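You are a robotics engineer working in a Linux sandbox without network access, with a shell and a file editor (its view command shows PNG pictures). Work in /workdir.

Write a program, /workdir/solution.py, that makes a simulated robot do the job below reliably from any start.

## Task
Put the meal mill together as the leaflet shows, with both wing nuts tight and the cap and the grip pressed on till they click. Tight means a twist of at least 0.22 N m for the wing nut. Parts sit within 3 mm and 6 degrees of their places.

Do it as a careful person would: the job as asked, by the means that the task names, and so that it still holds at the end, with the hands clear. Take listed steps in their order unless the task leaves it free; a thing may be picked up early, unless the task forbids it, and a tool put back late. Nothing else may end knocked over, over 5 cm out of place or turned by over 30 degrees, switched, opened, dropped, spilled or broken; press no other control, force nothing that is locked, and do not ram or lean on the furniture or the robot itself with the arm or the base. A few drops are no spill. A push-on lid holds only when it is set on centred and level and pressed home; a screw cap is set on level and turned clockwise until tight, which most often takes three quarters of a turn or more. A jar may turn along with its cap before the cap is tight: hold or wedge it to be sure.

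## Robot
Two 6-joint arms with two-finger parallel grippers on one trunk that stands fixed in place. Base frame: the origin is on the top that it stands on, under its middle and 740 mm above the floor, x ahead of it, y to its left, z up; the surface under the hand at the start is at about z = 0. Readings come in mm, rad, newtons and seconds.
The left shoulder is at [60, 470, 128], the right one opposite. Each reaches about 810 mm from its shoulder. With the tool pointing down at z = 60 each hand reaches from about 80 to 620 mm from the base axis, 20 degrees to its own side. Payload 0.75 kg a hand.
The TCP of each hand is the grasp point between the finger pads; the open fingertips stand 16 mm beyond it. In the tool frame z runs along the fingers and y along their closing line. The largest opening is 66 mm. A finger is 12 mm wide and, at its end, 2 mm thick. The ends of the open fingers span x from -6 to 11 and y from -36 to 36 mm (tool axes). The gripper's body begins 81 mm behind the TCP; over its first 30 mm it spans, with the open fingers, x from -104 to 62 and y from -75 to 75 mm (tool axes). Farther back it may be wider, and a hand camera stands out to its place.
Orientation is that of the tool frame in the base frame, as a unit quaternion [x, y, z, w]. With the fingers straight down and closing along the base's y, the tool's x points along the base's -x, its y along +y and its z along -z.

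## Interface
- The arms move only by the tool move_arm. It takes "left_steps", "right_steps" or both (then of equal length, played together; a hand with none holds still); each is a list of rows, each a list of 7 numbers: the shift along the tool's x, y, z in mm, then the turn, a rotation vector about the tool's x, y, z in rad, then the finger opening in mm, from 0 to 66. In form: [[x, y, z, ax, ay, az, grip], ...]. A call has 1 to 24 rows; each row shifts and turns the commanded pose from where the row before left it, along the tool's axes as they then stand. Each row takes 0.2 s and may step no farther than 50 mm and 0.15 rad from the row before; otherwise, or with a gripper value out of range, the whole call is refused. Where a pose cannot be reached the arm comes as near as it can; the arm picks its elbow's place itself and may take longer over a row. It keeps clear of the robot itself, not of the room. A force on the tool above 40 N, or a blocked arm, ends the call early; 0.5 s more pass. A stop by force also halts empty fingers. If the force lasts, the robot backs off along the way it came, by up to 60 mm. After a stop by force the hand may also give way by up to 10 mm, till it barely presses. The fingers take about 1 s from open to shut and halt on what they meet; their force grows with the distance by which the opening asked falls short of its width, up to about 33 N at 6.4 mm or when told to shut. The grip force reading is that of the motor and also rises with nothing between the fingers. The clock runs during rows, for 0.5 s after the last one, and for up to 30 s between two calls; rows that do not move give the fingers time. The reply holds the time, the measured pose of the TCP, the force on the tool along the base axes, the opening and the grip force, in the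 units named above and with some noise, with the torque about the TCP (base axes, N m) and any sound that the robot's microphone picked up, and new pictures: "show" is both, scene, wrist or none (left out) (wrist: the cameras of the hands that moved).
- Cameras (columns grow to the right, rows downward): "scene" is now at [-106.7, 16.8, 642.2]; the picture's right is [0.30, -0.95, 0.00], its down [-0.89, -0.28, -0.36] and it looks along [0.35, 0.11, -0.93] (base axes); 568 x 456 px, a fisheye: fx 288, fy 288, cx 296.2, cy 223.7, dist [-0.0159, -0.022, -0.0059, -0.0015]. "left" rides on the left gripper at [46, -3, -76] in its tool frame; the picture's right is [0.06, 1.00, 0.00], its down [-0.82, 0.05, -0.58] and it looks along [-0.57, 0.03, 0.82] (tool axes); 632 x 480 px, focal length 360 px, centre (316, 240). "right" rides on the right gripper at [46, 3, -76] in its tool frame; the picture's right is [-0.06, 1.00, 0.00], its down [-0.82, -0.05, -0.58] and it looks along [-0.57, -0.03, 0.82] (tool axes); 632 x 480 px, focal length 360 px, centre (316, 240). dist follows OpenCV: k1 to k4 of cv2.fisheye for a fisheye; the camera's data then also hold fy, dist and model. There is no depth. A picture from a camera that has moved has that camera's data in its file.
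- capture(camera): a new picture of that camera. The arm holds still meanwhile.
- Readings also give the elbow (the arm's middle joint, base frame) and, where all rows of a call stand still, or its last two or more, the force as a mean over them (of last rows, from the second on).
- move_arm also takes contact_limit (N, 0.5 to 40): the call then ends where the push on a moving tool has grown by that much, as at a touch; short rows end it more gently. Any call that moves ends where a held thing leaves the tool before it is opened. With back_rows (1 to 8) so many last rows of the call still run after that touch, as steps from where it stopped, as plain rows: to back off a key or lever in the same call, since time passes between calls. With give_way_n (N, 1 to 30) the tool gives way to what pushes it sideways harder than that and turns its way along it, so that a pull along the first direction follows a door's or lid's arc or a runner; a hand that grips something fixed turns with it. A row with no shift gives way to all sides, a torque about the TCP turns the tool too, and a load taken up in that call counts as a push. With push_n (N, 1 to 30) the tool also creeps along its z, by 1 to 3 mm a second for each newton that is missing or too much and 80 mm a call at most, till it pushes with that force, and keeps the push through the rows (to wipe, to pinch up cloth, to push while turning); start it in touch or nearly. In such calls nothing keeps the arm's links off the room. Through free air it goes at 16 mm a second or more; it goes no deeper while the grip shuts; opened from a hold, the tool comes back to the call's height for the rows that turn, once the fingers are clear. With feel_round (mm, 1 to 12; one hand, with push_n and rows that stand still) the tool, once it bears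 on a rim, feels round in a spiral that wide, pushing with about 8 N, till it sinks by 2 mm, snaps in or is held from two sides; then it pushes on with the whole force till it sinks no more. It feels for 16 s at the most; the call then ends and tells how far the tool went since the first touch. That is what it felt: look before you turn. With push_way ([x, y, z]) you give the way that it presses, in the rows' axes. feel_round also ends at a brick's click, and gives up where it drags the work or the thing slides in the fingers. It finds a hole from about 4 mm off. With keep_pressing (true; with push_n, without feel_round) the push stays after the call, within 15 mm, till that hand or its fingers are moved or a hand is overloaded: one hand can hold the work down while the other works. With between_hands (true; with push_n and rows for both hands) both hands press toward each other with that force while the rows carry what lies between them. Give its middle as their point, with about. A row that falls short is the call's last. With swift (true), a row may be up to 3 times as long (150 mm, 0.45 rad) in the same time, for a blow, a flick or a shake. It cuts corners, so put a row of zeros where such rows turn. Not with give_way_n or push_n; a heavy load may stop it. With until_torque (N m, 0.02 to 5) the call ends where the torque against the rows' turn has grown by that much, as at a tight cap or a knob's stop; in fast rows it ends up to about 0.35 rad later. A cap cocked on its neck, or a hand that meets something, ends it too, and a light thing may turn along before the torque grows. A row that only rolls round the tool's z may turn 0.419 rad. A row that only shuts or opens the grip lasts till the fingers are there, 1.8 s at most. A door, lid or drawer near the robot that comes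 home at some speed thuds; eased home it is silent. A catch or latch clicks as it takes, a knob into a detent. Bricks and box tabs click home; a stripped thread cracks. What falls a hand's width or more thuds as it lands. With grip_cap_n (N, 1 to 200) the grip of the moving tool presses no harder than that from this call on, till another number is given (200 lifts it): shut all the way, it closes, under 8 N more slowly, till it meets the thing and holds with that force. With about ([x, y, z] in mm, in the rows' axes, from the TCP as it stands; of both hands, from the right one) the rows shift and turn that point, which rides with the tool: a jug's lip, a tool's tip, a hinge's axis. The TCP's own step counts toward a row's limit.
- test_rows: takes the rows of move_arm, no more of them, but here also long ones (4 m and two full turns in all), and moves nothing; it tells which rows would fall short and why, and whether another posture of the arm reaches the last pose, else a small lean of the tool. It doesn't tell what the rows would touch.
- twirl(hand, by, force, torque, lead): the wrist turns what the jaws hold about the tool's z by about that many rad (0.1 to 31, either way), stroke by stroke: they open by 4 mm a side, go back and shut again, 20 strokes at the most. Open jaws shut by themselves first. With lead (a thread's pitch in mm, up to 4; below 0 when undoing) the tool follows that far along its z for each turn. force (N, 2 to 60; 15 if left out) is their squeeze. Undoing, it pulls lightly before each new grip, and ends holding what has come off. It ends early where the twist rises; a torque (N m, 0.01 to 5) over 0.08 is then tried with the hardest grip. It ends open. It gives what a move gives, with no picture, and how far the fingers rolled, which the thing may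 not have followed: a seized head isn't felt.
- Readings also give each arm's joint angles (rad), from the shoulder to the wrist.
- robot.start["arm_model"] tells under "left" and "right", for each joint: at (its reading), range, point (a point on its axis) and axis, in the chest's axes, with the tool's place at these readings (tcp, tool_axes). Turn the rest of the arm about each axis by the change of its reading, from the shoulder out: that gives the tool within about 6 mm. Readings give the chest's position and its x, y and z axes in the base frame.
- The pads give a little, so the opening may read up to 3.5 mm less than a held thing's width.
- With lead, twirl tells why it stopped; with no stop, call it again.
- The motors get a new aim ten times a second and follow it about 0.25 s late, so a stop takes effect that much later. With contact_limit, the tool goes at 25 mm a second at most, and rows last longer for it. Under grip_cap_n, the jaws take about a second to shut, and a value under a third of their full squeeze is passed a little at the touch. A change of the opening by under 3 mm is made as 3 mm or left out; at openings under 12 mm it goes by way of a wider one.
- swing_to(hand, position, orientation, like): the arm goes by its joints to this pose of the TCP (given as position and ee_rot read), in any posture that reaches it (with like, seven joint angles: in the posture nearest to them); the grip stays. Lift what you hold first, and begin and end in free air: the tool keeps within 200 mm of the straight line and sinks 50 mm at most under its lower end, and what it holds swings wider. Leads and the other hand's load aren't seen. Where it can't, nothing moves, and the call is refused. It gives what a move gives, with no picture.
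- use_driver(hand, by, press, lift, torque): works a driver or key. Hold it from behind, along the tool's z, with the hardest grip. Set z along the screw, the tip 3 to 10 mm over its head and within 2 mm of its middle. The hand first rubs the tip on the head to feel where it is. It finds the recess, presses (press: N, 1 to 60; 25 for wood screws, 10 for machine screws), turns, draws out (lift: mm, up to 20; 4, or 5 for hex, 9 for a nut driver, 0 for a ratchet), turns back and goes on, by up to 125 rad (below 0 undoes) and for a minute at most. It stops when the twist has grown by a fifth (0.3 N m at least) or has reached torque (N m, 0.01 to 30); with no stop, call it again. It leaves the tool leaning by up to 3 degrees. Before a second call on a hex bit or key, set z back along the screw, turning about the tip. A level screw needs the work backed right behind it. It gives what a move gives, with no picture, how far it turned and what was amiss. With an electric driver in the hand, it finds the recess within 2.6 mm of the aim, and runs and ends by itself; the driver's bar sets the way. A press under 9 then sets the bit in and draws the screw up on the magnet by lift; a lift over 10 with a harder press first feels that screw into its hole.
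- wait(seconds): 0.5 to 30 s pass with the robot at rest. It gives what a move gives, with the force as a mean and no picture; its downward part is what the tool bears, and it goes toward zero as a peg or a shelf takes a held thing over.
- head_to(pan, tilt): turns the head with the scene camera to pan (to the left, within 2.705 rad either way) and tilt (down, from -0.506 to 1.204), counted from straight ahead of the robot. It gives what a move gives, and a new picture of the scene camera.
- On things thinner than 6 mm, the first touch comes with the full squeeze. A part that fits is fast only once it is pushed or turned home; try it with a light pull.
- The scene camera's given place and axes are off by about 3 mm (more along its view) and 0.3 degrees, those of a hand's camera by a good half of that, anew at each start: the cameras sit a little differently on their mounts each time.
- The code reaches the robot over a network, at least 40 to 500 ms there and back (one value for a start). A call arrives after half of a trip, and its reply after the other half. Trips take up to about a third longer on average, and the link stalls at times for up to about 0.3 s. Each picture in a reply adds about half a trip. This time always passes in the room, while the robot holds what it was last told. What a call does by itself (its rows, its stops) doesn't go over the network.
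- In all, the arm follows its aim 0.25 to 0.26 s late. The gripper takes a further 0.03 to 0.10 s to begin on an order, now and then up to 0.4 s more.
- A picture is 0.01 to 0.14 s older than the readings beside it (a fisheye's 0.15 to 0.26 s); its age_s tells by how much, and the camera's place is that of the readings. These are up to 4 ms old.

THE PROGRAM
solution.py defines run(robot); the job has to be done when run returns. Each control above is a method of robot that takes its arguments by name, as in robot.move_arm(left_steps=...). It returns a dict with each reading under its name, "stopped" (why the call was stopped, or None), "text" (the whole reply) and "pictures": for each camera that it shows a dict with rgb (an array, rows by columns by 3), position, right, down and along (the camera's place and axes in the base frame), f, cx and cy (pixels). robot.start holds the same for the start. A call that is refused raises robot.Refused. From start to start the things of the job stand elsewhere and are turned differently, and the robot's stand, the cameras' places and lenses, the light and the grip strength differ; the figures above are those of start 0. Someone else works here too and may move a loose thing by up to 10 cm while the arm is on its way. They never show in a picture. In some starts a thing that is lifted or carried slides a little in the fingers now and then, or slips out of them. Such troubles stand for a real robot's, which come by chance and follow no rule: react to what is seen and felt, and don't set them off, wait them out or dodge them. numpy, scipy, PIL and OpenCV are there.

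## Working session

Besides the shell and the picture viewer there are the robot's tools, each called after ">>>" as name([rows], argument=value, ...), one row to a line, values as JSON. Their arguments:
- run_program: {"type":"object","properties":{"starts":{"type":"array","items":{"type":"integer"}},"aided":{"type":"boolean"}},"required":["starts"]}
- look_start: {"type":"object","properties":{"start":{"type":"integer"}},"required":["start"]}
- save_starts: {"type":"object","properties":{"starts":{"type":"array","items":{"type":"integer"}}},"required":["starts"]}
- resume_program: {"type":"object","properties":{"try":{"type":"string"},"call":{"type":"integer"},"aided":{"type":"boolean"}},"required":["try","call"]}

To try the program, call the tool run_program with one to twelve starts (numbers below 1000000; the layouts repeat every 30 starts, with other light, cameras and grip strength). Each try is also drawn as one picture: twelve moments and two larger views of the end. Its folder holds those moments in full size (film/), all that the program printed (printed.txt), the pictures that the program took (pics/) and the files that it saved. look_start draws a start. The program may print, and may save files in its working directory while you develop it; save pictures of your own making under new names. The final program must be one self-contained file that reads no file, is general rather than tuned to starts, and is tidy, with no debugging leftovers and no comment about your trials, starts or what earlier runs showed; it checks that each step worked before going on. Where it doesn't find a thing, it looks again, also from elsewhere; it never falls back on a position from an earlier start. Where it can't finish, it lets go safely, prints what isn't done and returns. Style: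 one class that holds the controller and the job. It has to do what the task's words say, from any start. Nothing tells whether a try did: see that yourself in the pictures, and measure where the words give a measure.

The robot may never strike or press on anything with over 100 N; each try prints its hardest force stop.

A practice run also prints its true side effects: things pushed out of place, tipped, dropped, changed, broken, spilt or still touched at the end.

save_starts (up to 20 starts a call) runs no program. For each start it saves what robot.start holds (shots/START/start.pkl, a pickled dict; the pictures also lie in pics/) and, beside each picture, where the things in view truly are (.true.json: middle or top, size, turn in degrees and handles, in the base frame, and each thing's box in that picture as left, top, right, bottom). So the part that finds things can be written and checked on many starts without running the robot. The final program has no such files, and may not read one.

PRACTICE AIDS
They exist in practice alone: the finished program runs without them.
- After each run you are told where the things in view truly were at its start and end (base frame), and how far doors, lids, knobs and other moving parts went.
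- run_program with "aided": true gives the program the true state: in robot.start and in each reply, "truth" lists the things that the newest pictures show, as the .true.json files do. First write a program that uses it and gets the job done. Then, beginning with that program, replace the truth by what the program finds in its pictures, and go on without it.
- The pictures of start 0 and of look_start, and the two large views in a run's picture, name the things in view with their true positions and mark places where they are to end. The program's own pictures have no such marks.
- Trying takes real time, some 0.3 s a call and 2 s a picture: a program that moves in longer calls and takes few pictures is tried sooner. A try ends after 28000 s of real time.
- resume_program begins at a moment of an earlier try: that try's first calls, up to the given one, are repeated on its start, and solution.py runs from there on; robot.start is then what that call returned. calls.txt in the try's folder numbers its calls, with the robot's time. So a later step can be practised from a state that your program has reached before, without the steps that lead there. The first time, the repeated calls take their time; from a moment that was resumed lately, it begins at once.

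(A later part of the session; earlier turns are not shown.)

```bash
cd /workdir && cat src/b_models.py src/d_job.py
```

```text
# -------------------------------------------------------------------------- the hand

FINGER = ((-30, -15.2, 18.1, 2.8, 19.6), (16, -1.3, 8.5, -0.4, 1.3))      # z, x from, to, y from, to
FINGER_ROOT = ((-75, -24, 24, 4, 24), (-44, -27, 27, 3, 24), (-30, -18, 19, 2.8, 20))
HAND_BOXES = ((-22, 22, -76, 76, -108, -75), (20, 66, -13, 13, -92, -66), (-105, -25, -28, 28, -138, -91),
              (-33, 33, -32, 32, -235, -81))


def finger_loft(sections, opening, side=1, grow=0.0):
    return capped(*(rectangle(x0 - grow, x1 + grow,
                              *sorted(side * (opening / 2 + y) for y in (y0 - grow, y1 + grow)),
                              z + grow * (z > 0)) for z, x0, x1, y0, y1 in sections))


def fingers(opening, grow=0.0, sections=FINGER_ROOT[:2] + FINGER):
    return [finger_loft(sections, opening, side, grow) for side in (-1, 1)]


def planes_of(lofts):
    """The bounding planes of each loft's convex hull, as one padded array."""
    planes = [np.unique(ConvexHull(loft.reshape(-1, 3)).equations.round(6), axis=0) for loft in lofts]
    return np.array([np.resize(p, (max(map(len, planes)), 4)) for p in planes], np.float32)


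HAND_BODY = [box(*size) for size in HAND_BOXES]
BODY_PLANES = planes_of(HAND_BODY)
FINGER_PLANES = planes_of([finger_loft(FINGER, 0), finger_loft(FINGER_ROOT, 0)])
HAND_CLOUD = cloud_of(solid(*HAND_BODY, *fingers(FULL_OPENING)), 10)
HAND_CORNERS = np.unique(np.concatenate([loft[1:-1].reshape(-1, 3) for loft in (*HAND_BODY, *fingers(1.0))]), axis=0)


def within(points, low, high):
    """The points that lie inside a box."""
    (x, y, z), low, high = points.T, np.float32(low), np.float32(high)
    return points.take(np.flatnonzero((x > low[0]) & (x < high[0]) & (y > low[1]) & (y < high[1])
                                      & (z > low[2]) & (z < high[2])), axis=0)


def gap(points, planes):
    """The least distance, or somewhat less, of any of the points from any of the hulls."""
    if not len(points):
        return np.inf
    flat = planes.reshape(-1, 4)
    return float((flat[:, :3] @ points.T + flat[:, 3:]).reshape(*planes.shape[:2], -1).max(1).min())


def rod(start, end, radius):
    """The loft of a rod of the robot."""
    axis = unit(np.subtract(end, start))
    u = unit(np.cross(axis, (0.3, 0.5, 0.8)))
    ring = circle(radius, 0, int(radius / 2))[:, :2] @ [u, np.cross(axis, u)]
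    return np.linspace(start, end, int(norm(np.subtract(end, start)) / 14) + 2)[:, None] + ring


FEET = solid(rod((-10, 0, -10), (-70, 0, 680), 42), lathe((58, 0), (58, 60), (0, 60)),
             *(lathe((112, 0), (112, 14), (72, 16), (72, 85), (60, 90), (60, 165), (0, 165)) + shoulder * (1, 1, 0)
               for shoulder in SHOULDER.values()))
FEET_CLOUD = cloud_of(FEET, 10)


# --------------------------------------------------------------------------- the job

DOWN = np.array([0.0, 0.0, -1.0])
ROOM_HIGH = np.array([395.0, 740.0, 2000.0])
WORK_AREA = np.array(list(product(range(-320, 321, 40), range(-500, 501, 40), [10])), float)
SHELVES = {'mill': (74, 84, 8.0), 'block': (35, 55, 26.0), 'board': (50, 50, 12.0), 'rest': (28, 51, 12.0)}
SLACK = 1.0
THREAD_PITCH = 1.25
ROLL_RANGE = 2.8
DROOP = shift(12) @ ry(radians(6.5)) @ shift(-12)


def stage(name, base, seat, gates, entry=None, way=DOWN, drop=2.0, order=None, nose=(0, 0, 0), click=0.0, slew=0.0,
          beyond=0.0, rest=np.eye(4)):
    """One part's place in the frame of its base, and the way in.

    Gates are the distances before the seat at which its nose has to find a close fit, and
    entry is where it is still clear of everything. Where it sticks, it is turned to and fro
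    by slew. It may be let go drop mm before the seat, or is led against a stop by aiming
    beyond it, or has to be pressed for its last click mm. Once let go, it moves by rest.
    """
    return Record(name=name, base=base, seat=seat, gates=gates, entry=entry or gates[0] + 24, way=np.array(way),
                  drop=drop, order=order or KINDS[name].order, nose=nose, click=click, slew=slew, beyond=beyond,
                  rest=rest)


STAGES = [
    stage('pan', 'mill', shift(-18.5, 0, 8.5) @ rz(-pi / 2), (89,), 104, (1.0, 0, 0), 0, nose=(0, 45, 34), beyond=6),
    stage('shaft', 'mill', shift(z=52), (22,), 57, nose=(0, 0, 38)),
    stage('cone burr', 'shaft', shift(z=28), (168, 138, 68), drop=20, slew=0.2),
    stage('worm', 'shaft', shift(z=62), (134, 104, 34), drop=12, slew=0.2),
    stage('ring burr', 'mill', shift(z=80) @ rz(pi / 2), (15,), 195, drop=6, slew=0.06),
    stage('hopper', 'mill', shift(z=99), (50, 10), 176, nose=(0, 0, 66), slew=0.02),
    stage('spacer', 'mill', shift(0, POST, 164.7), (43.5,)),
    stage('spacer', 'mill', shift(0, -POST, 164.7), (43.5,)),
    stage('bridge', 'mill', shift(z=184.7), (63.5, 23.5), slew=0.02),
    stage('bush', 'shaft', shift(z=132.7), (63.5, 33.5, 10)),
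    stage('wing nut', 'mill', shift(0, POST, 202.5), (5.5,), 30, drop=0.5, order=ROUND),
    stage('wing nut', 'mill', shift(0, -POST, 202.5), (5.5,), 30, drop=0.5, order=ROUND),
    stage('setting ring', 'shaft', shift(z=154.7), (41.5, 11.5)),
    stage('crank', 'shaft', shift(z=168.7), (27.5, 14.5), order=4, slew=0.14, rest=DROOP),
    stage('grip', 'crank', shift(CRANK_ARM, 0, 14), (31,), drop=0, click=5),
    stage('cap', 'shaft', shift(z=184), (12,), drop=0, click=4),
]
CRANK_STAGE = STAGES[-3]


def is_tight(twists):
    """Whether the twists read in small steps, in N m, show a tight nut. Some 0.1 N m of each is the wrist's friction."""
    return max(twists, default=0) > 0.5 or sum(twist > 0.38 for twist in twists) > 16


class Assembler:
    """Controls both arms and does the job."""

    def __init__(self, robot):
        self.robot = robot
        self.random = np.random.default_rng(0)
        self.things = []
        self.sightings = []
        self.misses = []
        self.failures = []
        self.doubts = Counter()
        self.clicked = False
        self.table_colour = {}
        self.mill = None
        self.floor = 215.0
        self.arms = {}
        for hand in SIDE:
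            read = reading_pose(robot.start, hand)
            lens = inv(read) @ camera_pose(robot.start['pictures'][hand])
            self.arms[hand] = Record(
                given_lens=lens, lens=lens, base=np.eye(4), offsets=np.zeros(6), mount=np.eye(4), trim=np.eye(4),
                aim=read, known=False, joints=backward(hand, read), goal=None, stance=None, way=np.zeros(6), lag=np.zeros(6), order=FULL_OPENING,
                opening=robot.start[hand + '_opening'], load=None, held=None, width=0.0, view=None, later=[], move=None,
                rest=backward(hand, shift(250, -450 * SIDE[hand], 330) @ pointing(0.3 * SIDE[hand], 0)))

    # ------------------------------------------------------------------------ moving

    def pose_at(self, hand, joints=None):
        """The true pose of the tool at these joint readings, or at the present ones."""
        arm = self.arms[hand]
        joints = arm.joints if joints is None else joints
        return arm.base @ forward(hand, joints + arm.offsets) @ arm.mount @ arm.trim

    def joints_for(self, hand, pose):
        arm = self.arms[hand]
        return backward(hand, inv(arm.base) @ pose @ inv(arm.mount @ arm.trim)) - arm.offsets

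    def listen(self, reply):
        self.clicked |= any(word in (reply.get('heard') or '') for word in ('click', 'snap'))
        return reply

    def note(self, reply):
        """Takes in the readings of a reply."""
        self.reply = self.listen(reply)
        for hand, arm in self.arms.items():
            joints = backward(hand, reading_pose(reply, hand))
            arm.joints = np.where(np.isnan(joints), arm.joints, joints)
            arm.opening = reply[hand + '_opening']
            if arm.load is not None:
                arm.load.pose = self.pose_at(hand) @ arm.held

    def send(self, hand, aims, **options):
        """Commands a row for each aim. Returns whether all of them were carried out."""
        arm, poses = self.arms[hand], [self.arms[hand].aim]
        for aim in aims:
            step = step_of(inv(poses[-1]) @ aim)
            poses += list(between(poses[-1], aim, int(max(norm(step[:3]) / 49, norm(step[3:]) / 0.148)) + 1))
        for first in range(0, len(poses) - 1, 24):
            batch = np.array(poses[first:first + 25])
            rows = [[*step, float(arm.order)] for step in step_of(inv(batch[:-1]) @ batch[1:]).tolist()]
            reply = self.robot.move_arm(**{hand + '_steps': rows}, **options)
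            self.note(reply)
            short = reply['stopped'] or 'as far as the arm can' in reply['text']
            arm.aim = reading_pose(reply, hand) if reply['stopped'] else batch[-1]
            arm.known = arm.known and not short
            if arm.load is not None and ('left the tool' in reply['text'] or arm.opening < arm.width / 2 - 2):
                name, arm.load = arm.load.name, None
                raise InterruptedError(f'the {name} has slipped out of the {hand} hand')
            if short:
                return False
        return True

    def regain(self, hand):
        """Makes the arm's commanded pose a known one, by a swing to where it stands."""
        arm = self.arms[hand]
        arm.lag, arm.way = arm.lag.clip(-0.015, 0.015), np.zeros(6)
        joints = np.clip(arm.joints + arm.lag, JOINT_LOW - JOINT_SPARE, JOINT_HIGH + JOINT_SPARE)
        aim = forward(hand, joints)
        with suppress(self.robot.Refused):
            self.note(self.robot.swing_to(hand=hand, position=aim[:3, 3].tolist(), like=np.insert(joints, 2, 0).tolist(),
                                          orientation=Rotation.from_matrix(aim[:3, :3]).as_quat().tolist()))
            arm.aim, arm.known = aim, True

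    def follow(self, hand, path, touching=False, onward=False, **options):
        """Leads the joints along a path, allowing for their sag and for their friction.

        An onward path begins where the last one was to end, so a push is kept up.
        """
        arm, aims = self.arms[hand], []
        last, run = arm.goal if onward else arm.joints, np.zeros(6)
        for joints in path:
            change, last = joints - last, joints
            arm.way = np.clip(arm.way + change / 0.002, -1, 1)
            run = np.where(run * change < 0, 0, run) + change
            aims.append(joints + arm.lag + JOINT_FRICTION * arm.way)
        aims = np.clip(aims, JOINT_LOW - JOINT_SPARE - 0.02, JOINT_HIGH + JOINT_SPARE)
        done = self.send(hand, forward(hand, aims), **options)
        arm.goal = last if done else arm.joints
        if done and not touching:
            arm.lag = np.clip(arm.lag + 0.8 * (abs(run) > 0.005) * (last - arm.joints), -0.04, 0.04)
        return done

    def straight(self, hand, pose, pace=10.0, **options):
        """Moves the tool along a straight line, by about pace mm a row."""
        start = self.pose_at(hand, self.arms[hand].goal if options.get('onward') else None)
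        step = step_of(inv(start) @ pose)
        count = int(max(norm(step[:3]), 200 * norm(step[3:])) / pace) + 1
        path = self.joints_for(hand, between(start, pose, count))
        path = path[np.cumsum(joint_room(path) < -JOINT_SPARE) == 0]
        return len(path) > 0 and self.follow(hand, path, **options) and len(path) == count

    def error_from(self, hand, pose, way=DOWN):
        """How far the tool is from a pose; an error along way counts half."""
        error = step_of(inv(pose) @ self.pose_at(hand))
        offset = pose[:3, :3] @ error[:3]
        return max(norm(np.cross(offset, way)), abs(offset @ way) / 2, norm(error[3:]) * 45)

    def settle(self, hand, pose, way=DOWN, back=7.0, tolerance=0.6, tries=5):
        """Brings the tool exactly to a pose, with all joints arriving as if it went on along way."""
        goal = self.joints_for(hand, pose)
        before = self.joints_for(hand, shift(*(-back * way)) @ pose)
        if min(joint_room(goal), joint_room(before)) < -JOINT_SPARE:
            return np.inf
        before -= 0.007 * np.where(goal > before, 1, -1)
        arm, error = self.arms[hand], np.inf
        for _ in range(tries):
            lead, lag, last = int(norm((before - arm.joints) * JOINT_LEVER) / 15) + 2, arm.lag, error
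            self.follow(hand, [*np.linspace(arm.joints, before, lead)[1:], before, *np.linspace(before, goal, 6)[1:]])
            error = self.error_from(hand, pose, way)
            if error > max(2.5, 0.8 * last):
                arm.lag = lag
                break
            if error < tolerance:
                break
        return error

    def open_to(self, hand, opening, **options):
        arm = self.arms[hand]
        arm.order = float(np.clip(opening, 0, FULL_OPENING))
        self.send(hand, [arm.aim] * 2, **options)

    def fixtures(self, without=()):
        """Points on all that stands still."""
        clouds = [placed(t.pose, t.kind.cloud) for t in self.things if not any(t is w for w in without)]
        return np.concatenate([*clouds, FEET_CLOUD]).astype(np.float32)

    def arm_rods(self, hand, joints):
        elbow, wrist, _ = (frame[:3, 3] for frame in links(hand, joints + self.arms[hand].offsets))
        return rod(elbow, wrist, 36), rod(SHOULDER[hand], elbow, 45)

    def arm_cloud(self, hand, joints):
        rods = [loft.reshape(-1, 3) for loft in self.arm_rods(hand, joints)]
        return np.concatenate([placed(self.pose_at(hand, joints), HAND_CLOUD), *rods]).astype(np.float32)

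    def arm_mesh(self, hand):
        arm, tool = self.arms[hand], self.pose_at(hand)
        return solid(*(placed(tool, loft) for loft in (*fingers(arm.opening, 1.5), *HAND_BODY)),
                     *(loft[[0, -1]] for loft in self.arm_rods(hand, arm.joints)))

    def obstacles(self, hand):
        """Points on all that this hand could hit."""
        other = OTHER[hand]
        return np.r_[self.fixtures([self.arms[hand].load]), self.arm_cloud(other, self.arms[other].joints)]

    def clearance(self, hand, joints, points, opening=None, floor=0.0, enough=40.0, laden=True):
        """The least gap between the arm, at these joints, and the points, the table or the walls."""
        arm = self.arms[hand]
        opening = arm.order if opening is None else opening
        elbow, wrist, tool = links(hand, joints + arm.offsets)
        elbow, wrist, tool = elbow[:3, 3], wrist[:3, 3], arm.base @ tool @ arm.mount
        corners = HAND_CORNERS + np.outer(HAND_CORNERS[:, 2] > -60, (0, opening / 2, 0)) * np.sign(HAND_CORNERS)
        corners = placed(tool, corners)
        laden = laden and arm.load is not None
        if laden:
            load = box_corners(arm.load.kind.mesh.corners)
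            corners = np.r_[corners, placed(tool @ arm.held, load)]
        reach = np.r_[corners, [wrist, elbow]] - self.mill.pose[:3, 3]
        gaps = [enough, corners[:, 2].min() - max(floor, self.floor), (ROOM_HIGH - reach).min()]
        near = within(points, corners.min(0) - enough, corners.max(0) + enough)
        if laden:
            inside = placed(inv(tool @ arm.held), near)
            gaps.append(np.maximum(load.min(0) - inside, inside - load.max(0)).max(1).min(initial=enough))
        near = ((near - tool[:3, 3]) @ tool[:3, :3]).astype(np.float32)
        gaps.append(gap(within(near, (-107 - enough, -999, -999), (68 + enough, 999, enough - 64)), BODY_PLANES) - 2)
        near[:, 1] = abs(near[:, 1]) - opening / 2
        gaps.append(gap(within(near, np.array([-27, 0, -75]) - enough, np.array([27, 24, 16]) + enough), FINGER_PLANES))
        for start, end, radius in ((wrist, elbow, 40), (elbow, 0.6 * elbow + 0.4 * SHOULDER[hand], 44)):
            near = within(points, np.minimum(start, end) - radius - enough, np.maximum(start, end) + radius + enough)
            near = near - start
            share = np.clip(near @ (end - start) / norm(end - start) ** 2, 0, 1)
            gaps.append(norm(near - share[:, None] * (end - start), axis=1).min(initial=99) - radius)
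        return min(gaps)

    def allowed(self, hand, joints, ask=True):
        """Whether the robot lets the hand come this near to the foot of its own arm."""
        pose = forward(hand, joints + (0, -0.01, 0.02, 0, 0, 0))
        if norm((placed(pose, HAND_CLOUD) - SHOULDER[hand])[:, :2], axis=1).min() > 135:
            return True
        row = [*step_of(inv(self.arms[hand].aim) @ pose).tolist(), 40.0]
        return ask and 'body' not in self.robot.test_rows(**{hand + '_steps': [row]})['text']

    def route(self, hand, goal, margin):
        """Joint positions by which the arm gets to goal without touching anything, if there are any."""
        arm, points = self.arms[hand], self.obstacles(hand)
        ends = np.array([arm.joints, goal])
        end_gaps = np.array([self.clearance(hand, q, points, enough=margin + 3) for q in ends])
        end_spots = forward(hand, ends)[:, :3, 3]

        def free(joints):
            away = norm(end_spots - forward(hand, joints)[:3, 3], axis=1)
            need = min(margin, (end_gaps - 3 + 0.12 * away).min())
            return self.clearance(hand, joints, points, enough=margin) >= need

        nodes = [arm.rest]
        for end in ends:
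            pose = self.pose_at(hand, end)
            nodes += [self.joints_for(hand, shift(z=rise) @ pose @ shift(z=-back))
                      for rise, back in ((25, 0), (60, 0), (130, 0), (0, 40), (40, 70))]
            nodes += [end - (0, lift, bend, 0, 0, 0)
                      for lift, bend in ((0.15, 0), (0.35, 0), (0.7, 0), (0.6, -0.4), (0.2, 0.5))]
        for extra in (0, 25, 60, 120):
            mixes = self.random.uniform(size=(extra, 6))
            nodes += list(ends[0] * mixes + ends[1] * (1 - mixes) - (0, 0.4, 0, 0, 0, 0)
                          + self.random.normal(size=(extra, 6)) * 0.35)
            nodes = [q for q in nodes if joint_room(q) > 0 and free(q)]
            graph = np.array([*ends, *nodes])
            lengths = norm((graph[:, None] - graph) * JOINT_LEVER, axis=2) + 30
            tested = set()
            while True:
                total, before = dijkstra(lengths, indices=1, return_predecessors=True)
                if np.isinf(total[0]):
                    break
                chain = [0]
                while chain[-1] != 1:
                    chain.append(before[chain[-1]])
                for a, b in zip(chain, chain[1:]):
                    if (a, b) not in tested:
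                        tested.add((a, b))
                        steps = np.linspace(graph[a], graph[b], int(lengths[a, b] / 20) + 2)[1:-1]
                        if not all(free(q) for q in self.random.permutation(steps)):
                            lengths[a, b] = lengths[b, a] = 0
                            break
                else:
                    return list(graph[chain])
        return []

    def travel(self, hand, goal, margin=25.0):
        """Takes the arm through free air to the joint position goal."""
        if joint_room(goal) < -JOINT_SPARE:
            return False
        if not self.arms[hand].known:
            self.regain(hand)
        route = self.route(hand, goal, margin) or self.route(hand, goal, margin / 2.5)
        path = []
        for first, last in zip(route, route[1:]):
            count = int(norm((last - first) * JOINT_LEVER) / 32) + 3
            path += [first + (last - first) * (1 - np.cos(pi * (i + 1) / count)) / 2 for i in range(count)]
        self.arms[hand].trim = np.eye(4)
        return bool(path) and self.follow(hand, path)

    def park(self, hand):
        arm = self.arms[hand]
        if abs(arm.joints - arm.rest).max() > 0.1:
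            self.travel(hand, arm.rest)
```

```bash
cd /workdir && cat src/e_look.py
```

```text
    # ----------------------------------------------------------------------- looking

    def look(self, camera):
        """Takes a picture and gives it its true pose, its edges and its colours."""
        picture = self.listen(self.robot.capture(camera=camera))['pictures'][camera]
        image = cv2.GaussianBlur(picture['rgb'].astype(np.float32), (0, 0), 0.7)
        view = Record(camera=camera, image=image, focal=picture['f'], dist=picture.get('dist'),
                      centre=np.array([picture['cx'], picture['cy']]) - 0.5, pose=camera_pose(picture), screens=[])
        if camera in SIDE:
            arm = self.arms[camera]
            view.joints, view.pose = arm.joints, self.pose_at(camera) @ arm.lens
            view.screens.append(facing(solid(*fingers(arm.opening, 0.9)), inv(arm.lens)))
        view.screens += [facing(self.arm_mesh(hand), inv(view.pose)) for hand in SIDE if hand != camera]
        self.digest(view)
        return view

    def digest(self, view):
        view.clear = np.ones(view.image.shape[:2], np.float32)
        for screen in view.screens:
            view.clear *= 1 - silhouette(view, screen)
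        view.edges = edge_map(view.image) * view.clear[..., None]
        spots = self.shown(view, view.pose, WORK_AREA + (self.mill.pose[:3, 3] if self.mill else (300, 0, 0)))[1]
        if len(spots) > 15 or view.camera not in self.table_colour:
            self.table_colour[view.camera] = np.median(view.image[spots[:, 1], spots[:, 0]], axis=0)
        view.colours = colour_maps(view.image, view.clear, self.table_colour[view.camera])

    @staticmethod
    def shown(view, pose, points, border=4):
        """Which points this view's camera would show from a pose, and their pixels."""
        seen = placed(inv(pose), points)
        pixels = np.round(project(view, seen).clip(-9, 9999)).astype(int)
        shown = (seen[:, 2] > 1) & in_picture(view, pixels, border)
        shown[shown] = view.clear[pixels[shown, 1], pixels[shown, 0]] > 0
        return shown, pixels[shown]

    def viewpoints(self, hand, target, distances, elevations, rolls=(0,), turn=15):
        """The joint positions at which the hand's camera looks at a point."""
        distance, elevation, heading, roll = np.array(
            list(product(distances, elevations, range(0, 360, turn), rolls)), float).T
        tools = pointing(radians(heading), radians(55 - elevation)) @ rz(radians(roll))
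        cameras = tools @ self.arms[hand].lens
        tools[:, :3, 3] = target - cameras[:, :3, 3] - cameras[:, :3, 2] * distance[:, None]
        joints = self.joints_for(hand, tools)
        return joints[joint_room(joints) > 0.05]

    def face(self, hand, target, radius, distances, elevations, cost_of, keep_off=(), floor=50.0):
        """Takes the hand's camera to a clear view of a point. cost_of judges the lines of sight."""
        arm = self.arms[hand]
        choices = self.viewpoints(hand, target, distances, elevations)
        eyes = (self.pose_at(hand, choices) @ arm.lens)[:, :3, 3]
        costs = cost_of(target - eyes) + norm((choices - arm.joints) * JOINT_LEVER, axis=1) / 1800
        points = np.concatenate([self.obstacles(hand), *keep_off])
        around = points[norm(points - target, axis=1) > radius] - target
        tries = 3
        for i in np.argsort(costs):
            ray = unit(eyes[i] - target)
            ahead = around[(around @ ray > 0) & (around @ ray < norm(eyes[i] - target))]
            if (tries and norm(np.cross(ahead, ray), axis=1).min(initial=99) > 9
                    and self.clearance(hand, choices[i], points, FULL_OPENING, floor, 22) >= 22
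                    and self.allowed(hand, choices[i])):
                arm.order, tries = FULL_OPENING, tries - 1
                if self.travel(hand, choices[i]):
                    return True
        return False

    # ------------------------------------------------------------------- calibrating

    def find_mill(self):
        """Finds the mill's body, the largest red thing, with the head's camera."""
        kind = KINDS['mill']
        for pan, tilt in ((0.0, 1.1), (0.3, 0.95), (-0.3, 0.95)):
            self.note(self.robot.head_to(pan=pan, tilt=tilt))
            view = self.look('scene')
            spots = ground(view, np.dstack(np.indices(view.clear.shape)[::-1]), 40)
            red = (view.colours['red'] > 0.5) & (abs(spots - (375, 0, 40)) < (275, 450, 1)).all(2)
            count, _, sizes, centres = cv2.connectedComponentsWithStats(
                cv2.morphologyEx(red.astype(np.uint8), cv2.MORPH_OPEN, np.ones((5, 5))))
            if count > 1:
                x, y, _ = ground(view, centres[1 + sizes[1:, cv2.CC_STAT_AREA].argmax()], 45)
                mill = Record(name='mill', kind=kind, seated=True)
                starts = [shift(x, y) @ rz(radians(yaw)) for yaw in range(-40, 41, 10)]
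                locate([view], mill, starts, 30, (10, 10, 0, 0, 0, 0.2))
                if mill.score > 0.4:
                    self.mill = mill
                    self.things.append(mill)
                    return True
        return False

    def find_clutter(self):
        """Finds the tall things at the back of the table, which the arms have to keep off."""
        view = self.look('scene')
        spots = list(product(range(400, 800, 90), range(-630, 631, 90)))
        for name, yaws in (('leaflet', range(-45, 46, 15)), ('tin', [0])):
            thing = Record(name=name, kind=KINDS[name], seated=False)
            starts = [shift(x, y) @ rz(radians(yaw)) for x, y in spots for yaw in yaws]
            locate([view], thing, starts, 60, (20, 20, 0, 0, 0, 0.2), keep=5)
            if thing.score > 0.25:
                self.things.append(thing)

    def fit_lens(self, hand, views):
        """Finds where the camera truly sits on the hand, from the open fingers in its pictures."""
        arm, steps = self.arms[hand], []
        for view in views:
            seen = Record(**{**vars(view), 'pose': arm.given_lens, 'screens': [], 'edges': edge_map(view.image)})
            tips = Record(kind=Record(mesh=solid(*fingers(FULL_OPENING, 0, FINGER)), colour=None), pose=np.eye(4))
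            offset, _ = best_shift(seen, tips.kind, tips.pose, 20)
            free = loose(seen, (2, 2, 2, 0.003, 0.003, 0.003), seen.pose)
            free.step[:2] = -offset * 100 / seen.focal
            seen.pose = seen.pose @ nudge(free.step)
            refine([seen], [tips], [free], (10, 6, 4, 3, 2, 2))
            steps.append(free.step)
        arm.lens = arm.given_lens @ nudge(np.median(steps, axis=0))

    def sight_mill(self, view, reach):
        """Finds the mill in a hand's picture and keeps that for the calibration."""
        mill = self.mill
        offset, _ = best_shift(view, mill.kind, mill.pose, reach)
        view.pose = view.pose @ nudge([0, 0, 0, offset[1] / view.focal, -offset[0] / view.focal, 0])
        refine([view], [mill], [loose(view, (30, 30, 30, 0.2, 0.2, 0.2), mill.pose @ shift(z=70))],
               (14, 10, 7, 5, 3, 2, 2))
        if mill.fit > 0.4 and mill.count > 300:
            self.sightings.append((view.camera, view.joints, inv(view.pose) @ mill.pose))

    def fit_arms(self):
        """Finds the joint offsets, the hands' mounts and the mill's pose that suit all sightings."""
        first, middle = self.mill.pose, shift(z=70)

        def apply(x):
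            self.mill.pose = shift(x[0], x[1]) @ first @ rz(x[2] / 300)
            for (hand, arm), (offsets, mount, base) in zip(self.arms.items(), x[3:].reshape(2, 3, 6)):
                shoulder = shift(*SHOULDER[hand])
                arm.offsets, arm.mount = offsets / 150, nudge(mount / (3, 3, 3, 1000, 1000, 1000))
                arm.base = shoulder @ nudge(base / (5, 5, 5, 1500, 1500, 1500)) @ inv(shoulder)

        def residuals(x):
            apply(x)
            errors = np.array([inv(self.mill.pose @ middle) @ self.pose_at(hand, joints) @ self.arms[hand].lens
                               @ seen @ middle for hand, joints, seen in self.sightings])
            return np.r_[(step_of(errors) * (1, 1, 1, 120, 120, 120)).ravel(), 0.06 * x]

        result = least_squares(residuals, np.zeros(39), loss='soft_l1')
        apply(result.x)
        return result.fun[:-39].reshape(-1, 6)

    def tour(self, hand, goals):
        """Takes a picture from each of some joint positions high over the table."""
        arm, goals, views = self.arms[hand], list(goals), []
        while goals:
            goal = goals.pop(int(norm((goals - arm.joints) * JOINT_LEVER, axis=1).argmin()))
            if self.travel(hand, goal, 35):
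                views.append(self.look(hand))
        self.park(hand)
        return views

    def calibrate(self):
        """Shows the mill to each hand's camera from widely different postures. Returns the views."""
        views = []
        for hand in SIDE:
            points, choices = self.obstacles(hand), []
            for distance in range(280, 700, 50):
                if len(choices) < 120 or distance < 450:
                    choices += [q for q in self.viewpoints(hand, placed(self.mill.pose, (0, 0, 70)), [distance],
                                                           range(15, 90, 8), (-30, 0, 30))
                                if self.clearance(hand, q, points, floor=225) >= 36]
            choices, chosen = np.array(choices), [self.arms[hand].joints]
            for _ in range(9):
                chosen.append(choices[norm(choices[:, None] - chosen, axis=2).min(1).argmax()])
            own = self.tour(hand, chosen[1:])
            for view in own:
                self.sight_mill(view, 60)
            self.fit_lens(hand, own)
            self.arms[hand].view = Record(**{key: vars(own[0])[key] for key in ('image', 'clear', 'focal', 'centre', 'dist')})
            views += own
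        for again in (True, False):
            self.misfit = self.fit_arms()
            self.sightings = []
            for view in views:
                view.pose = self.pose_at(view.camera, view.joints) @ self.arms[view.camera].lens
                if again:
                    self.sight_mill(view, 12)
        return views

    # ----------------------------------------------------------------- finding things

    def covered(self, view, pose, spots):
        """Which spots this view's camera would show well from a pose."""
        rays = pose[:3, 3] - spots
        return self.shown(view, pose, spots, 30)[0] & (norm(rays, axis=1) < 560) & (unit(rays)[:, 2] > 0.7)

    def survey(self, views):
        """Adds views from above till they show each spot of the work area twice."""
        spots = placed(self.mill.pose, WORK_AREA)
        for hand in SIDE:
            own = spots[:, 1] * SIDE[hand] < 20
            points = self.obstacles(hand)
            choices = np.concatenate([self.viewpoints(hand, spot, (400,), (65, 85), turn=45)
                                      for spot in spots[own][::5]])
            cover = np.array([self.covered(self.arms[hand].view, pose, spots) & own
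                              for pose in self.pose_at(hand, choices) @ self.arms[hand].lens])
            need, goals = 2.0 - sum((self.covered(view, view.pose, spots) for view in views), 0 * spots[:, 0]), []
            while len(goals) < 9:
                gains = cover @ need.clip(0, 2) ** 2 * self.random.uniform(0.9, 1.0, len(cover))
                best = gains.argmax()
                if gains[best] < 12:
                    break
                if self.clearance(hand, choices[best], points, floor=215) >= 36:
                    goals.append(choices[best])
                    need -= cover[best]
                cover[norm(choices - choices[best], axis=1) < 0.25] = False
            views += self.tour(hand, goals)
        self.floor = 0.0
        return views

    def levels_at(self, name, point):
        """The heights at which a thing of this name could rest near a point."""
        levels = {0.0, 12.0} if name == 'bridge' else {0.0}
        for thing in self.things:
            if thing.name in SHELVES and name not in SHELVES:
                *size, level = SHELVES[thing.name]
                if (abs(placed(inv(thing.pose), point)[:2]) < np.add(size, 8)).all():
                    levels.add(level)
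        return levels

    def fitted(self, views, name, middle, reach, slack=0.0):
        """A thing of this name for each way in which it can rest near a point, fitted to the views."""
        kind, trials, lean = KINDS[name], [], 0.002
        groups = [resting_poses(kind, *middle[:2], level, int(np.clip(300 / kind.radius, 4, 18)), [rest])
                  for level in self.levels_at(name, middle) for rest in kind.rests]
        if name == 'shaft' and middle[2] > 60:
            upright = Record(kind=kind, pose=shift(*middle[:2], 6))
            groups, lean = [[pose @ rz(yaw) for pose in leaning_poses(upright, (9,)) for yaw in (0, 0.5, 1.0)]], 0.02
        for starts in groups:
            trials.append(Record(name=name, kind=kind, seated=False, sure=False))
            trials[-1].views = locate(views, trials[-1], starts, reach, (5, 5, 0.3, lean, lean, 0.2),
                                      keep=2 + 3 * (lean > 0.01), slack=slack)
        return trials

    def weigh(self, views, name, middle):
        """A thing of this name near a point, placed and scored by the views that show it best."""
        radius = KINDS[name].radius
        ring = (middle + circle(min(radius * 0.6, 40), 0, 8))[None]
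        merits = [sample(view, view.open, ring).mean() ** 2 * scale_at(view, middle)
                  * unit(view.pose[:3, 3] - middle)[2] for view in views]
        views = [views[i] for i in np.argsort(merits)[:-5:-1] if merits[i] > 0.3 * max(merits)]
        leads = []
        for thing in self.fitted(views[:1], name, middle, 6 + radius / (2 if name == 'pan' else 4)) if views else ():
            doubt = 0.12 * sum(n == name and norm(spot - middle_of(thing)) < 15 for n, spot in self.misses)
            doubt += 0.15 * (name == 'shaft' and middle[2] < 60)
            del thing.views
            leads.append(Record(name=name, thing=thing, views=views, doubt=doubt,
                                score=match(views, thing.kind, thing.pose, 3) - doubt))
        return max(leads, key=lambda lead: lead.score, default=Record(name=name, score=0.0))

    def find(self, views, names, faintest=0.2):
        """Finds things of these names in the views and adds them to the known ones."""
        low, high = placed(self.mill.pose, WORK_AREA).min(0) - 60, placed(self.mill.pose, WORK_AREA).max(0) + 60
        cells = np.dstack(np.meshgrid(*(np.arange(low[i], high[i], CELL) for i in (0, 1)), indexing='ij'))
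        for view in views:
            view.open = view.clear * ~cover(view, Record(kind=Record(mesh=FEET), pose=np.eye(4)))
            for thing in self.things:
                if thing.name not in SHELVES or thing is self.mill:
                    view.open *= ~cover(view, thing, 10)
                    explain(view, thing)
        names = list(names)
        for shelves, least in ((True, 0.2), (False, 0.4), (False, faintest)):
            leads = self.leads(views, [name for name in names if (name in SHELVES) == shelves], cells)
            while True:
                lead = max((t for t in leads if t.name in names and t.score > least),
                           key=lambda t: t.score, default=None)
                if lead is None:
                    break
                thing, before = lead.thing, lead.score
                lead.score = thing.score = match(lead.views, thing.kind, thing.pose, 3) - lead.doubt
                if lead.score > before - 0.01:
                    self.adopt(thing, views)
                    names.remove(thing.name)
                    lead.score = 0.0

    def leads(self, views, names, cells):
        """Things of these names, weighed at the spots where their colours show."""
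        votes, leads = {}, []
        for name in dict.fromkeys(names):
            kind = KINDS[name]
            heights = (40,) if name == 'hopper' else (12, 30) if kind.radius < 25 else (12,)
            colour = 'steel' if name == 'pan' else kind.colour
            for z in heights:
                if (colour, z) not in votes:
                    votes[colour, z] = colour_vote(views, colour, np.insert(cells, 2, z, axis=2))
            spots = likely_spots(kind, [votes[colour, z] for z in heights], cells, 7)
            if name == 'shaft':
                spots[:0] = [placed(t.pose, (0, y, 104)) for t in self.all_named('block') for y in (-30, 30)]
            for number, spot in enumerate(spots):
                leads.append(self.weigh(views, name, spot))
                if kind.radius > 60 and number and max(t.score for t in leads if t.name == name) > 0.42:
                    break
        return leads

    def adopt(self, thing, views):
        """Adds a thing to the known ones, so that nothing else is seen in its place."""
        self.things.append(thing)
        for view in views:
            if thing.name not in SHELVES:
                explain(view, thing)
            else:
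                view.colours['brown'] *= ~cover(view, thing)
        if thing.name == 'bridge' and thing.pose[2, 3] > 6 and not self.all_named('rest'):
            self.things.append(Record(name='rest', kind=KINDS['rest'], seated=False, pose=shift(z=-12) @ thing.pose))

    def all_named(self, name):
        return [thing for thing in self.things if thing.name == name]

    def is_seated(self, name):
        return any(thing.seated for thing in self.all_named(name))

    def missing(self):
        """The names of the parts that have not been found."""
        names = [step.name for step in STAGES]
        for thing in self.things:
            if thing.name in names:
                names.remove(thing.name)
        return names

    def forget(self, thing):
        """Drops a part that is no longer where it was, and notes that place."""
        self.things = [other for other in self.things if other is not thing]
        self.misses.append((thing.name, middle_of(thing)))

    def views_of(self, middle, radius, distance, elevation, count=1, earlier=()):
        """Pictures of a point on the table, from as many sides."""
        views = list(earlier)

        def cost_of(rays):
            steep = abs(np.degrees(np.arcsin(unit(rays)[:, 2])) + elevation) / 40
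            alike = sum((unit(rays) @ view.pose[:3, 2] - 0.7).clip(0, 1) * 8 for view in views)
            return steep + alike + norm(rays, axis=1) / 150 + self.random.uniform(0, 0.1, len(rays))

        for _ in range(count):
            for hand in sorted(SIDE, key=lambda hand: norm(SHOULDER[hand] - middle)):
                self.park(OTHER[hand])
                if self.face(hand, middle, radius, distance + np.array([0, 40, 90]), (42, 54, 64, 75, 85), cost_of):
                    views.append(self.look(hand))
                    break
        return views

    def search(self, name, everywhere):
        """Looks for a lost part around where it was last, or on the whole table."""
        spots = [spot for missed, spot in self.misses if missed == name]
        if everywhere or not spots:
            for hand in SIDE:
                self.park(hand)
                self.open_to(hand, FULL_OPENING)
            views = self.survey([])
        else:
            views = self.views_of(spots[-1] * (1, 1, 0), 90, 340, 78, 3)
        self.find(views, self.missing(), 0.13)

    def recognise(self, views, names, middle):
        """The thing, of any of these names, that close views show near a point. The first name is likeliest."""
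        best = max((trial for name, way in product(names, (1, -1))
                    for trial in self.fitted(views[::way], name, middle, 12 + KINDS[names[0]].radius / 4, SLACK)),
                   key=lambda trial: trial.score + 0.02 * (trial.name == names[0]))
        if best.kind.order in (2, 4) and abs(best.pose[2, 2]) > 0.9:
            best_turn(best.views, best)
            locate(views, best, [best.pose], 1, (2, 2, 0.5, 0.002, 0.002, 0.05), slack=SLACK)
        if 0.2 < best.score < 0.55 and best.name != 'shaft':
            leaning = Record(**vars(best))
            locate(views, leaning, leaning_poses(best), 5, (5, 5, 3, 0.1, 0.1, 0.2), keep=5, slack=SLACK)
            best = leaning if leaning.score > best.score + 0.1 else best
        del best.views
        return best

    def inspect(self, thing):
        """Looks closely at a loose part, and finds out what it is and how it rests.

        Returns whether it is the part that it was taken for.
        """
        name, kind, middle, views = thing.name, thing.kind, middle_of(thing), []
        for elevation in (62, 62) if name == 'shaft' else (75, 45):
            views = self.views_of(middle, kind.radius + 12, 130 + kind.radius * 1.3, elevation, earlier=views)
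        if not views:
            return False
        doubted = self.missing() + [t.name for t in self.things if t.kind.grips and not t.sure]
        rivals = {other for other in doubted if other != name and KINDS[other].colour == kind.colour
                  and 0.6 < KINDS[other].radius / kind.radius < 1.6 and kind.radius < 45 and not thing.sure}
        best = self.recognise(views, [name, *sorted(rivals)], middle)
        if best.score < 0.35:
            self.forget(thing)
            return False
        if best.name != name and best.name not in self.missing():
            double = min((t for t in self.all_named(best.name) if not t.sure), key=lambda t: t.score)
            double.name, double.kind = name, kind
        vars(thing).update(vars(best), sure=True)
        return best.name == name
```

```bash
cd /workdir && cat src/f_plan.py
```

```text
    # ---------------------------------------------------------------------- planning

    def named(self, name):
        return self.all_named(name)[0]

    def seat_of(self, step):
        return self.named(step.base).pose @ step.seat

    def way_of(self, step):
        return self.named(step.base).pose[:3, :3] @ step.way

    def pan_corridor(self):
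        """Points on the table in front of the mill, where the pan has to pass."""
        return placed(self.mill.pose, list(product(range(-190, -50, 5), range(-30, 31, 5), [10])))

    def free_places(self, thing):
        """Some poses on the table, well apart, in which a part could be set down."""
        kind, spots = thing.kind, placed(self.mill.pose, WORK_AREA)
        spots = spots[(spots[:, 0] > 80) & (spots[:, 0] < 560) & (abs(WORK_AREA[:, 1]) < 440)]
        points = np.r_[self.fixtures([thing]), placed(self.mill.pose, [circle(r, 0, 60) for r in (60, 115)])[0:2].reshape(-1, 3)]
        if not self.is_seated('pan'):
            points = np.r_[points, self.pan_corridor(), self.pan_corridor() - (30, 0, 0)]
        near = cKDTree(points[points[:, 2] < 260, :2])
        room = near.query(spots[:, :2])[0]
        merit = np.where(room > 30, room.clip(0, 90 + kind.radius) - 0.12 * abs(spots[:, 1]), -np.inf)
        places = []
        for _ in range(12):
            if merit.max() > -np.inf:
                spot = spots[merit.argmax()]
                merit[norm(spots - spot, axis=1) < 100] = -np.inf
                places += [pose for pose in resting_poses(kind, *spot[:2], step=30) if pose[2, 2] > -0.9 and abs(pose[2, 1]) < 0.1
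                           and near.query(placed(pose, kind.cloud[::5])[:, :2])[0].min() > 20]
        return places

    def first_costs(self, hand, tools, grips, rise):
        """The least that grips at these tool poses can cost: by reach, lean and the table alone."""
        costs = np.full(tools.shape[:-2], np.inf)
        lowest = (tools[..., 2, :3] @ HAND_CORNERS.T.astype(tools.dtype)).min(-1) + tools[..., 2, 3]
        widths = np.array([grip.width for grip in grips])[:, None]
        slant = abs(tools[..., 2, 1])
        fine = (lowest - slant * (widths / 2 + 7) > 1.2) & (slant < 0.5) & (tools[..., 2, 2] < 0.2)
        room = np.minimum(joint_room(self.joints_for(hand, tools[fine])),
                          joint_room(self.joints_for(hand, shift(*rise) @ tools[fine])))
        costs[fine] = np.where(room > 0.02, 0.03 / (room.clip(0, 1) + 0.05), np.inf)
        return costs + 2 * slant * (widths > 5) + np.array([grip.cost for grip in grips])[:, None] / 2

    def least_gap(self, hand, poses, points, opening):
        """The least clearance at some tool poses; the test ends at the first one that fails."""
        least = 12.0
        for joints in self.joints_for(hand, np.array(poses)):
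            if joint_room(joints) < -0.02:
                return 0.0
            least = min(least, self.clearance(hand, joints, points, opening, enough=least, laden=False))
            if least < 1.2:
                return 0.0
        return least

    def table_cost(self, hand, kind, pose, grip, points):
        """What the lack of room adds to the cost of a grip on a part that rests at this pose."""
        tool, opening = pose @ grip.pose, min(FULL_OPENING, grip.width + 14)
        poses = [tool @ shift(z=-back) for back in (0, 20, grip.run_up)]
        least = self.least_gap(hand, poses, np.r_[points, placed(pose, kind.cloud).astype(np.float32)], opening)
        least = min(least, self.least_gap(hand, [shift(z=35) @ tool], points, grip.width))
        return 2.5 / least if least > 1.2 else np.inf

    def seat_cost(self, hand, step, seat, grip, points):
        """The same for a part on its way to the seat; also how far before it to let go."""
        way, best = self.way_of(step), (np.inf, 0.0)
        for drop in np.linspace(0, step.drop, int(step.drop / 4) + 2):
            pose = shift(*(-drop * way)) @ seat
            tool = pose @ grip.pose
            least = self.least_gap(hand, [tool @ shift(z=-back) for back in (0, 20, grip.run_up - 15)], points,
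                                   min(FULL_OPENING, grip.width + 9))
            if least > 1.2:
                best = min(best, (2.5 / least + drop / 15, drop))
            if least > 5:
                break
        if best[0] < np.inf:
            poses = [shift(*(-ahead * way)) @ seat @ grip.pose
                     for ahead in np.linspace(step.entry, best[1], int(step.entry / 25) + 2)[:-1]]
            least = self.least_gap(hand, poses, points, grip.width)
            best = (best[0] + 2.5 / least if least > 1.2 else np.inf, best[1])
        return best

    def plan(self, thing, step=None, without=()):
        """The first of the cheapest moves that bring a part to its seat, or just to a free spot.

        On its way the part may be set down on the table, to turn it or to change hands.
        """
        kind, grips, hands = thing.kind, thing.kind.grips, list(SIDE)
        points = self.fixtures([thing, *without])
        poses = np.array([grip.pose for grip in grips])[:, None]
        turns = rz(np.arange(kind.order) * 2 * pi / kind.order)
        places = [thing.pose, *self.free_places(thing)]
        # costs[place, hand, grip, turn] start as lower bounds, and are made true where they matter.
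        costs = np.array([[self.first_costs(hand, place @ turns @ poses, grips, (0, 0, 35)) for hand in hands]
                          + np.array(0.8 * (place[2, 2] < 0.9)) for place in places])
        costs += np.array([[1.5 * sum(failure == (hand, id(grip)) for failure in self.failures) for grip in grips]
                           for hand in hands])[..., None]
        tables, allowed = Record(costs=costs, least=costs.min(-1), known=np.zeros(costs.shape, bool)), set()
        if step:
            seats = self.seat_of(step) @ rz(np.arange(step.order) * 2 * pi / step.order)
            costs = np.array([self.first_costs(hand, seats @ poses, grips, -step.entry * self.way_of(step))
                              for hand in hands]) + self.seat_bias(step, seats, poses)
            goals = Record(costs=costs, least=costs.min(-1), known=np.zeros(costs.shape, bool))
            drops = np.zeros(costs.shape)
        for count in range(4000):
            # values[n][hand, grip] is the cost still to come for a held part, with n more stops allowed.
            values = [goals.least if step else tables.least[1:].min(0, initial=np.inf)]
            stops = []
            for _ in range(3 if step else 0):
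                onward = (tables.least[1:] + values[-1]).min((1, 2), initial=np.inf)
                stops.append(tables.least[1:] + onward[:, None, None] + 2.5)
                values.append(np.minimum(values[0], stops[-1].min(0, initial=np.inf)))
            place, chain = 0, []
            for level in range(len(values) - 1, -1, -1):
                total = tables.least[place] + values[level]
                h, g = np.unravel_index(total.argmin(), total.shape)
                if np.isinf(total[h, g]):
                    return None
                chain.append((place, h, g, tables.costs[place, h, g].argmin()))
                if step and values[level][h, g] == values[0][h, g]:
                    chain.append((h, g, goals.costs[h, g].argmin()))
                    break
                place = 1 + (stops[level - 1] if step else tables.least[1:])[:, h, g].argmin()
                chain.append((place, h, g, tables.costs[place, h, g].argmin()))
            unknown = [at for at in chain if not (tables if len(at) == 4 else goals).known[at]]
            for at in unknown:
                (h, g, k), book = at[-3:], tables if len(at) == 4 else goals
                if book is tables:
                    extra = self.table_cost(hands[h], kind, places[at[0]] @ turns[k], grips[g], points)
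                else:
                    extra, drops[at] = self.seat_cost(hands[h], step, seats[k], grips[g], points)
                book.costs[at] += max(extra - (0.4 if book is tables else 0.8) - count / 250, -0.1)
                book.known[at], book.least[at[:-1]] = True, book.costs[at[:-1]].min()
            for at in chain[:2] * (not unknown):
                if len(at) == 4 and at not in allowed:
                    hand, tool = hands[at[1]], places[at[0]] @ turns[at[3]] @ grips[at[2]].pose
                    allowed.add(at)
                    if not all(self.allowed(hand, self.joints_for(hand, tool @ shift(z=-back)), len(allowed) < 30)
                               for back in (0, 55)):
                        tables.costs[at], unknown = np.inf, [at]
                        tables.least[at[:-1]] = tables.costs[at[:-1]].min()
            if not unknown:
                (_, h, g, k), end = chain[:2]
                final = len(end) == 3
                return Record(hand=hands[h], grip=grips[g], turn=turns[k], final=final, moves=len(chain) // 2,
                              goal=inv(self.seat_of(step)) @ seats[end[-1]] if final
                              else places[end[0]] @ turns[end[-1]], drop=drops[end] if final else 0.0)
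        return None

    def seat_bias(self, step, seats, poses):
        """What a stage adds to the cost of each grip and turn at its seat."""
        if step.name == 'crank':
            return np.where(seats[:, :3, 0] @ self.mill.pose[:3, 1] < -0.7, 0.0, np.inf)
        if step.name == 'pan':
            return np.where(poses[..., 1, 3] < -25, 0.0, np.inf)
        return np.where(abs(poses[..., 2, 1]) < 0.6, 0.0, np.inf)

    def loose_parts(self, but=None):
        return [thing for thing in self.things if thing.kind.grips and not thing.seated and thing is not but]

    def blocker(self, thing, step):
        """The loose part that leaves no room to move this one, if there is such a part."""
        near = cKDTree(placed(thing.pose, thing.kind.cloud))
        if step and step.name == 'pan':
            near = cKDTree(np.r_[near.data, self.pan_corridor()])
        others = sorted(self.loose_parts(thing), key=lambda t: near.query(placed(t.pose, t.kind.cloud))[0].min())
        if self.plan(thing, step, others):
            return next(t for i, t in enumerate(others) if self.plan(thing, step, others[:i + 1]))
        return None

    def can_pick(self, thing, points):
        """Whether some hand could take a part up among these points."""
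        kind = thing.kind
        poses = thing.pose @ rz(np.arange(kind.order) * 2 * pi / kind.order)
        for hand in SIDE:
            costs = self.first_costs(hand, poses @ np.array([grip.pose for grip in kind.grips])[:, None], kind.grips,
                                     (0, 0, 35))
            if any(self.table_cost(hand, kind, poses[k], kind.grips[g], points) < np.inf
                   for g, k in zip(*np.nonzero(costs < np.inf))):
                return True
        return False

    def misplaced(self):
        """The loose parts that lie in the pan's way, or that the growing mill would put out of reach."""
        corridor, points = cKDTree(self.pan_corridor()[:, :2]), self.fixtures(self.loose_parts())
        seats, found = {'mill': self.mill.pose}, []
        for step in STAGES:
            for thing in self.all_named(step.name) * (step.name not in seats and step.name != 'pan'):
                if not thing.seated and (corridor.query(placed(thing.pose, thing.kind.cloud)[:, :2])[0].min() < 8
                                         or not self.can_pick(thing, points)):
                    found.append(thing)
            seats[step.name] = seats[step.base] @ step.seat
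            points = np.r_[points, placed(seats[step.name], KINDS[step.name].cloud).astype(np.float32)]
        return found
```

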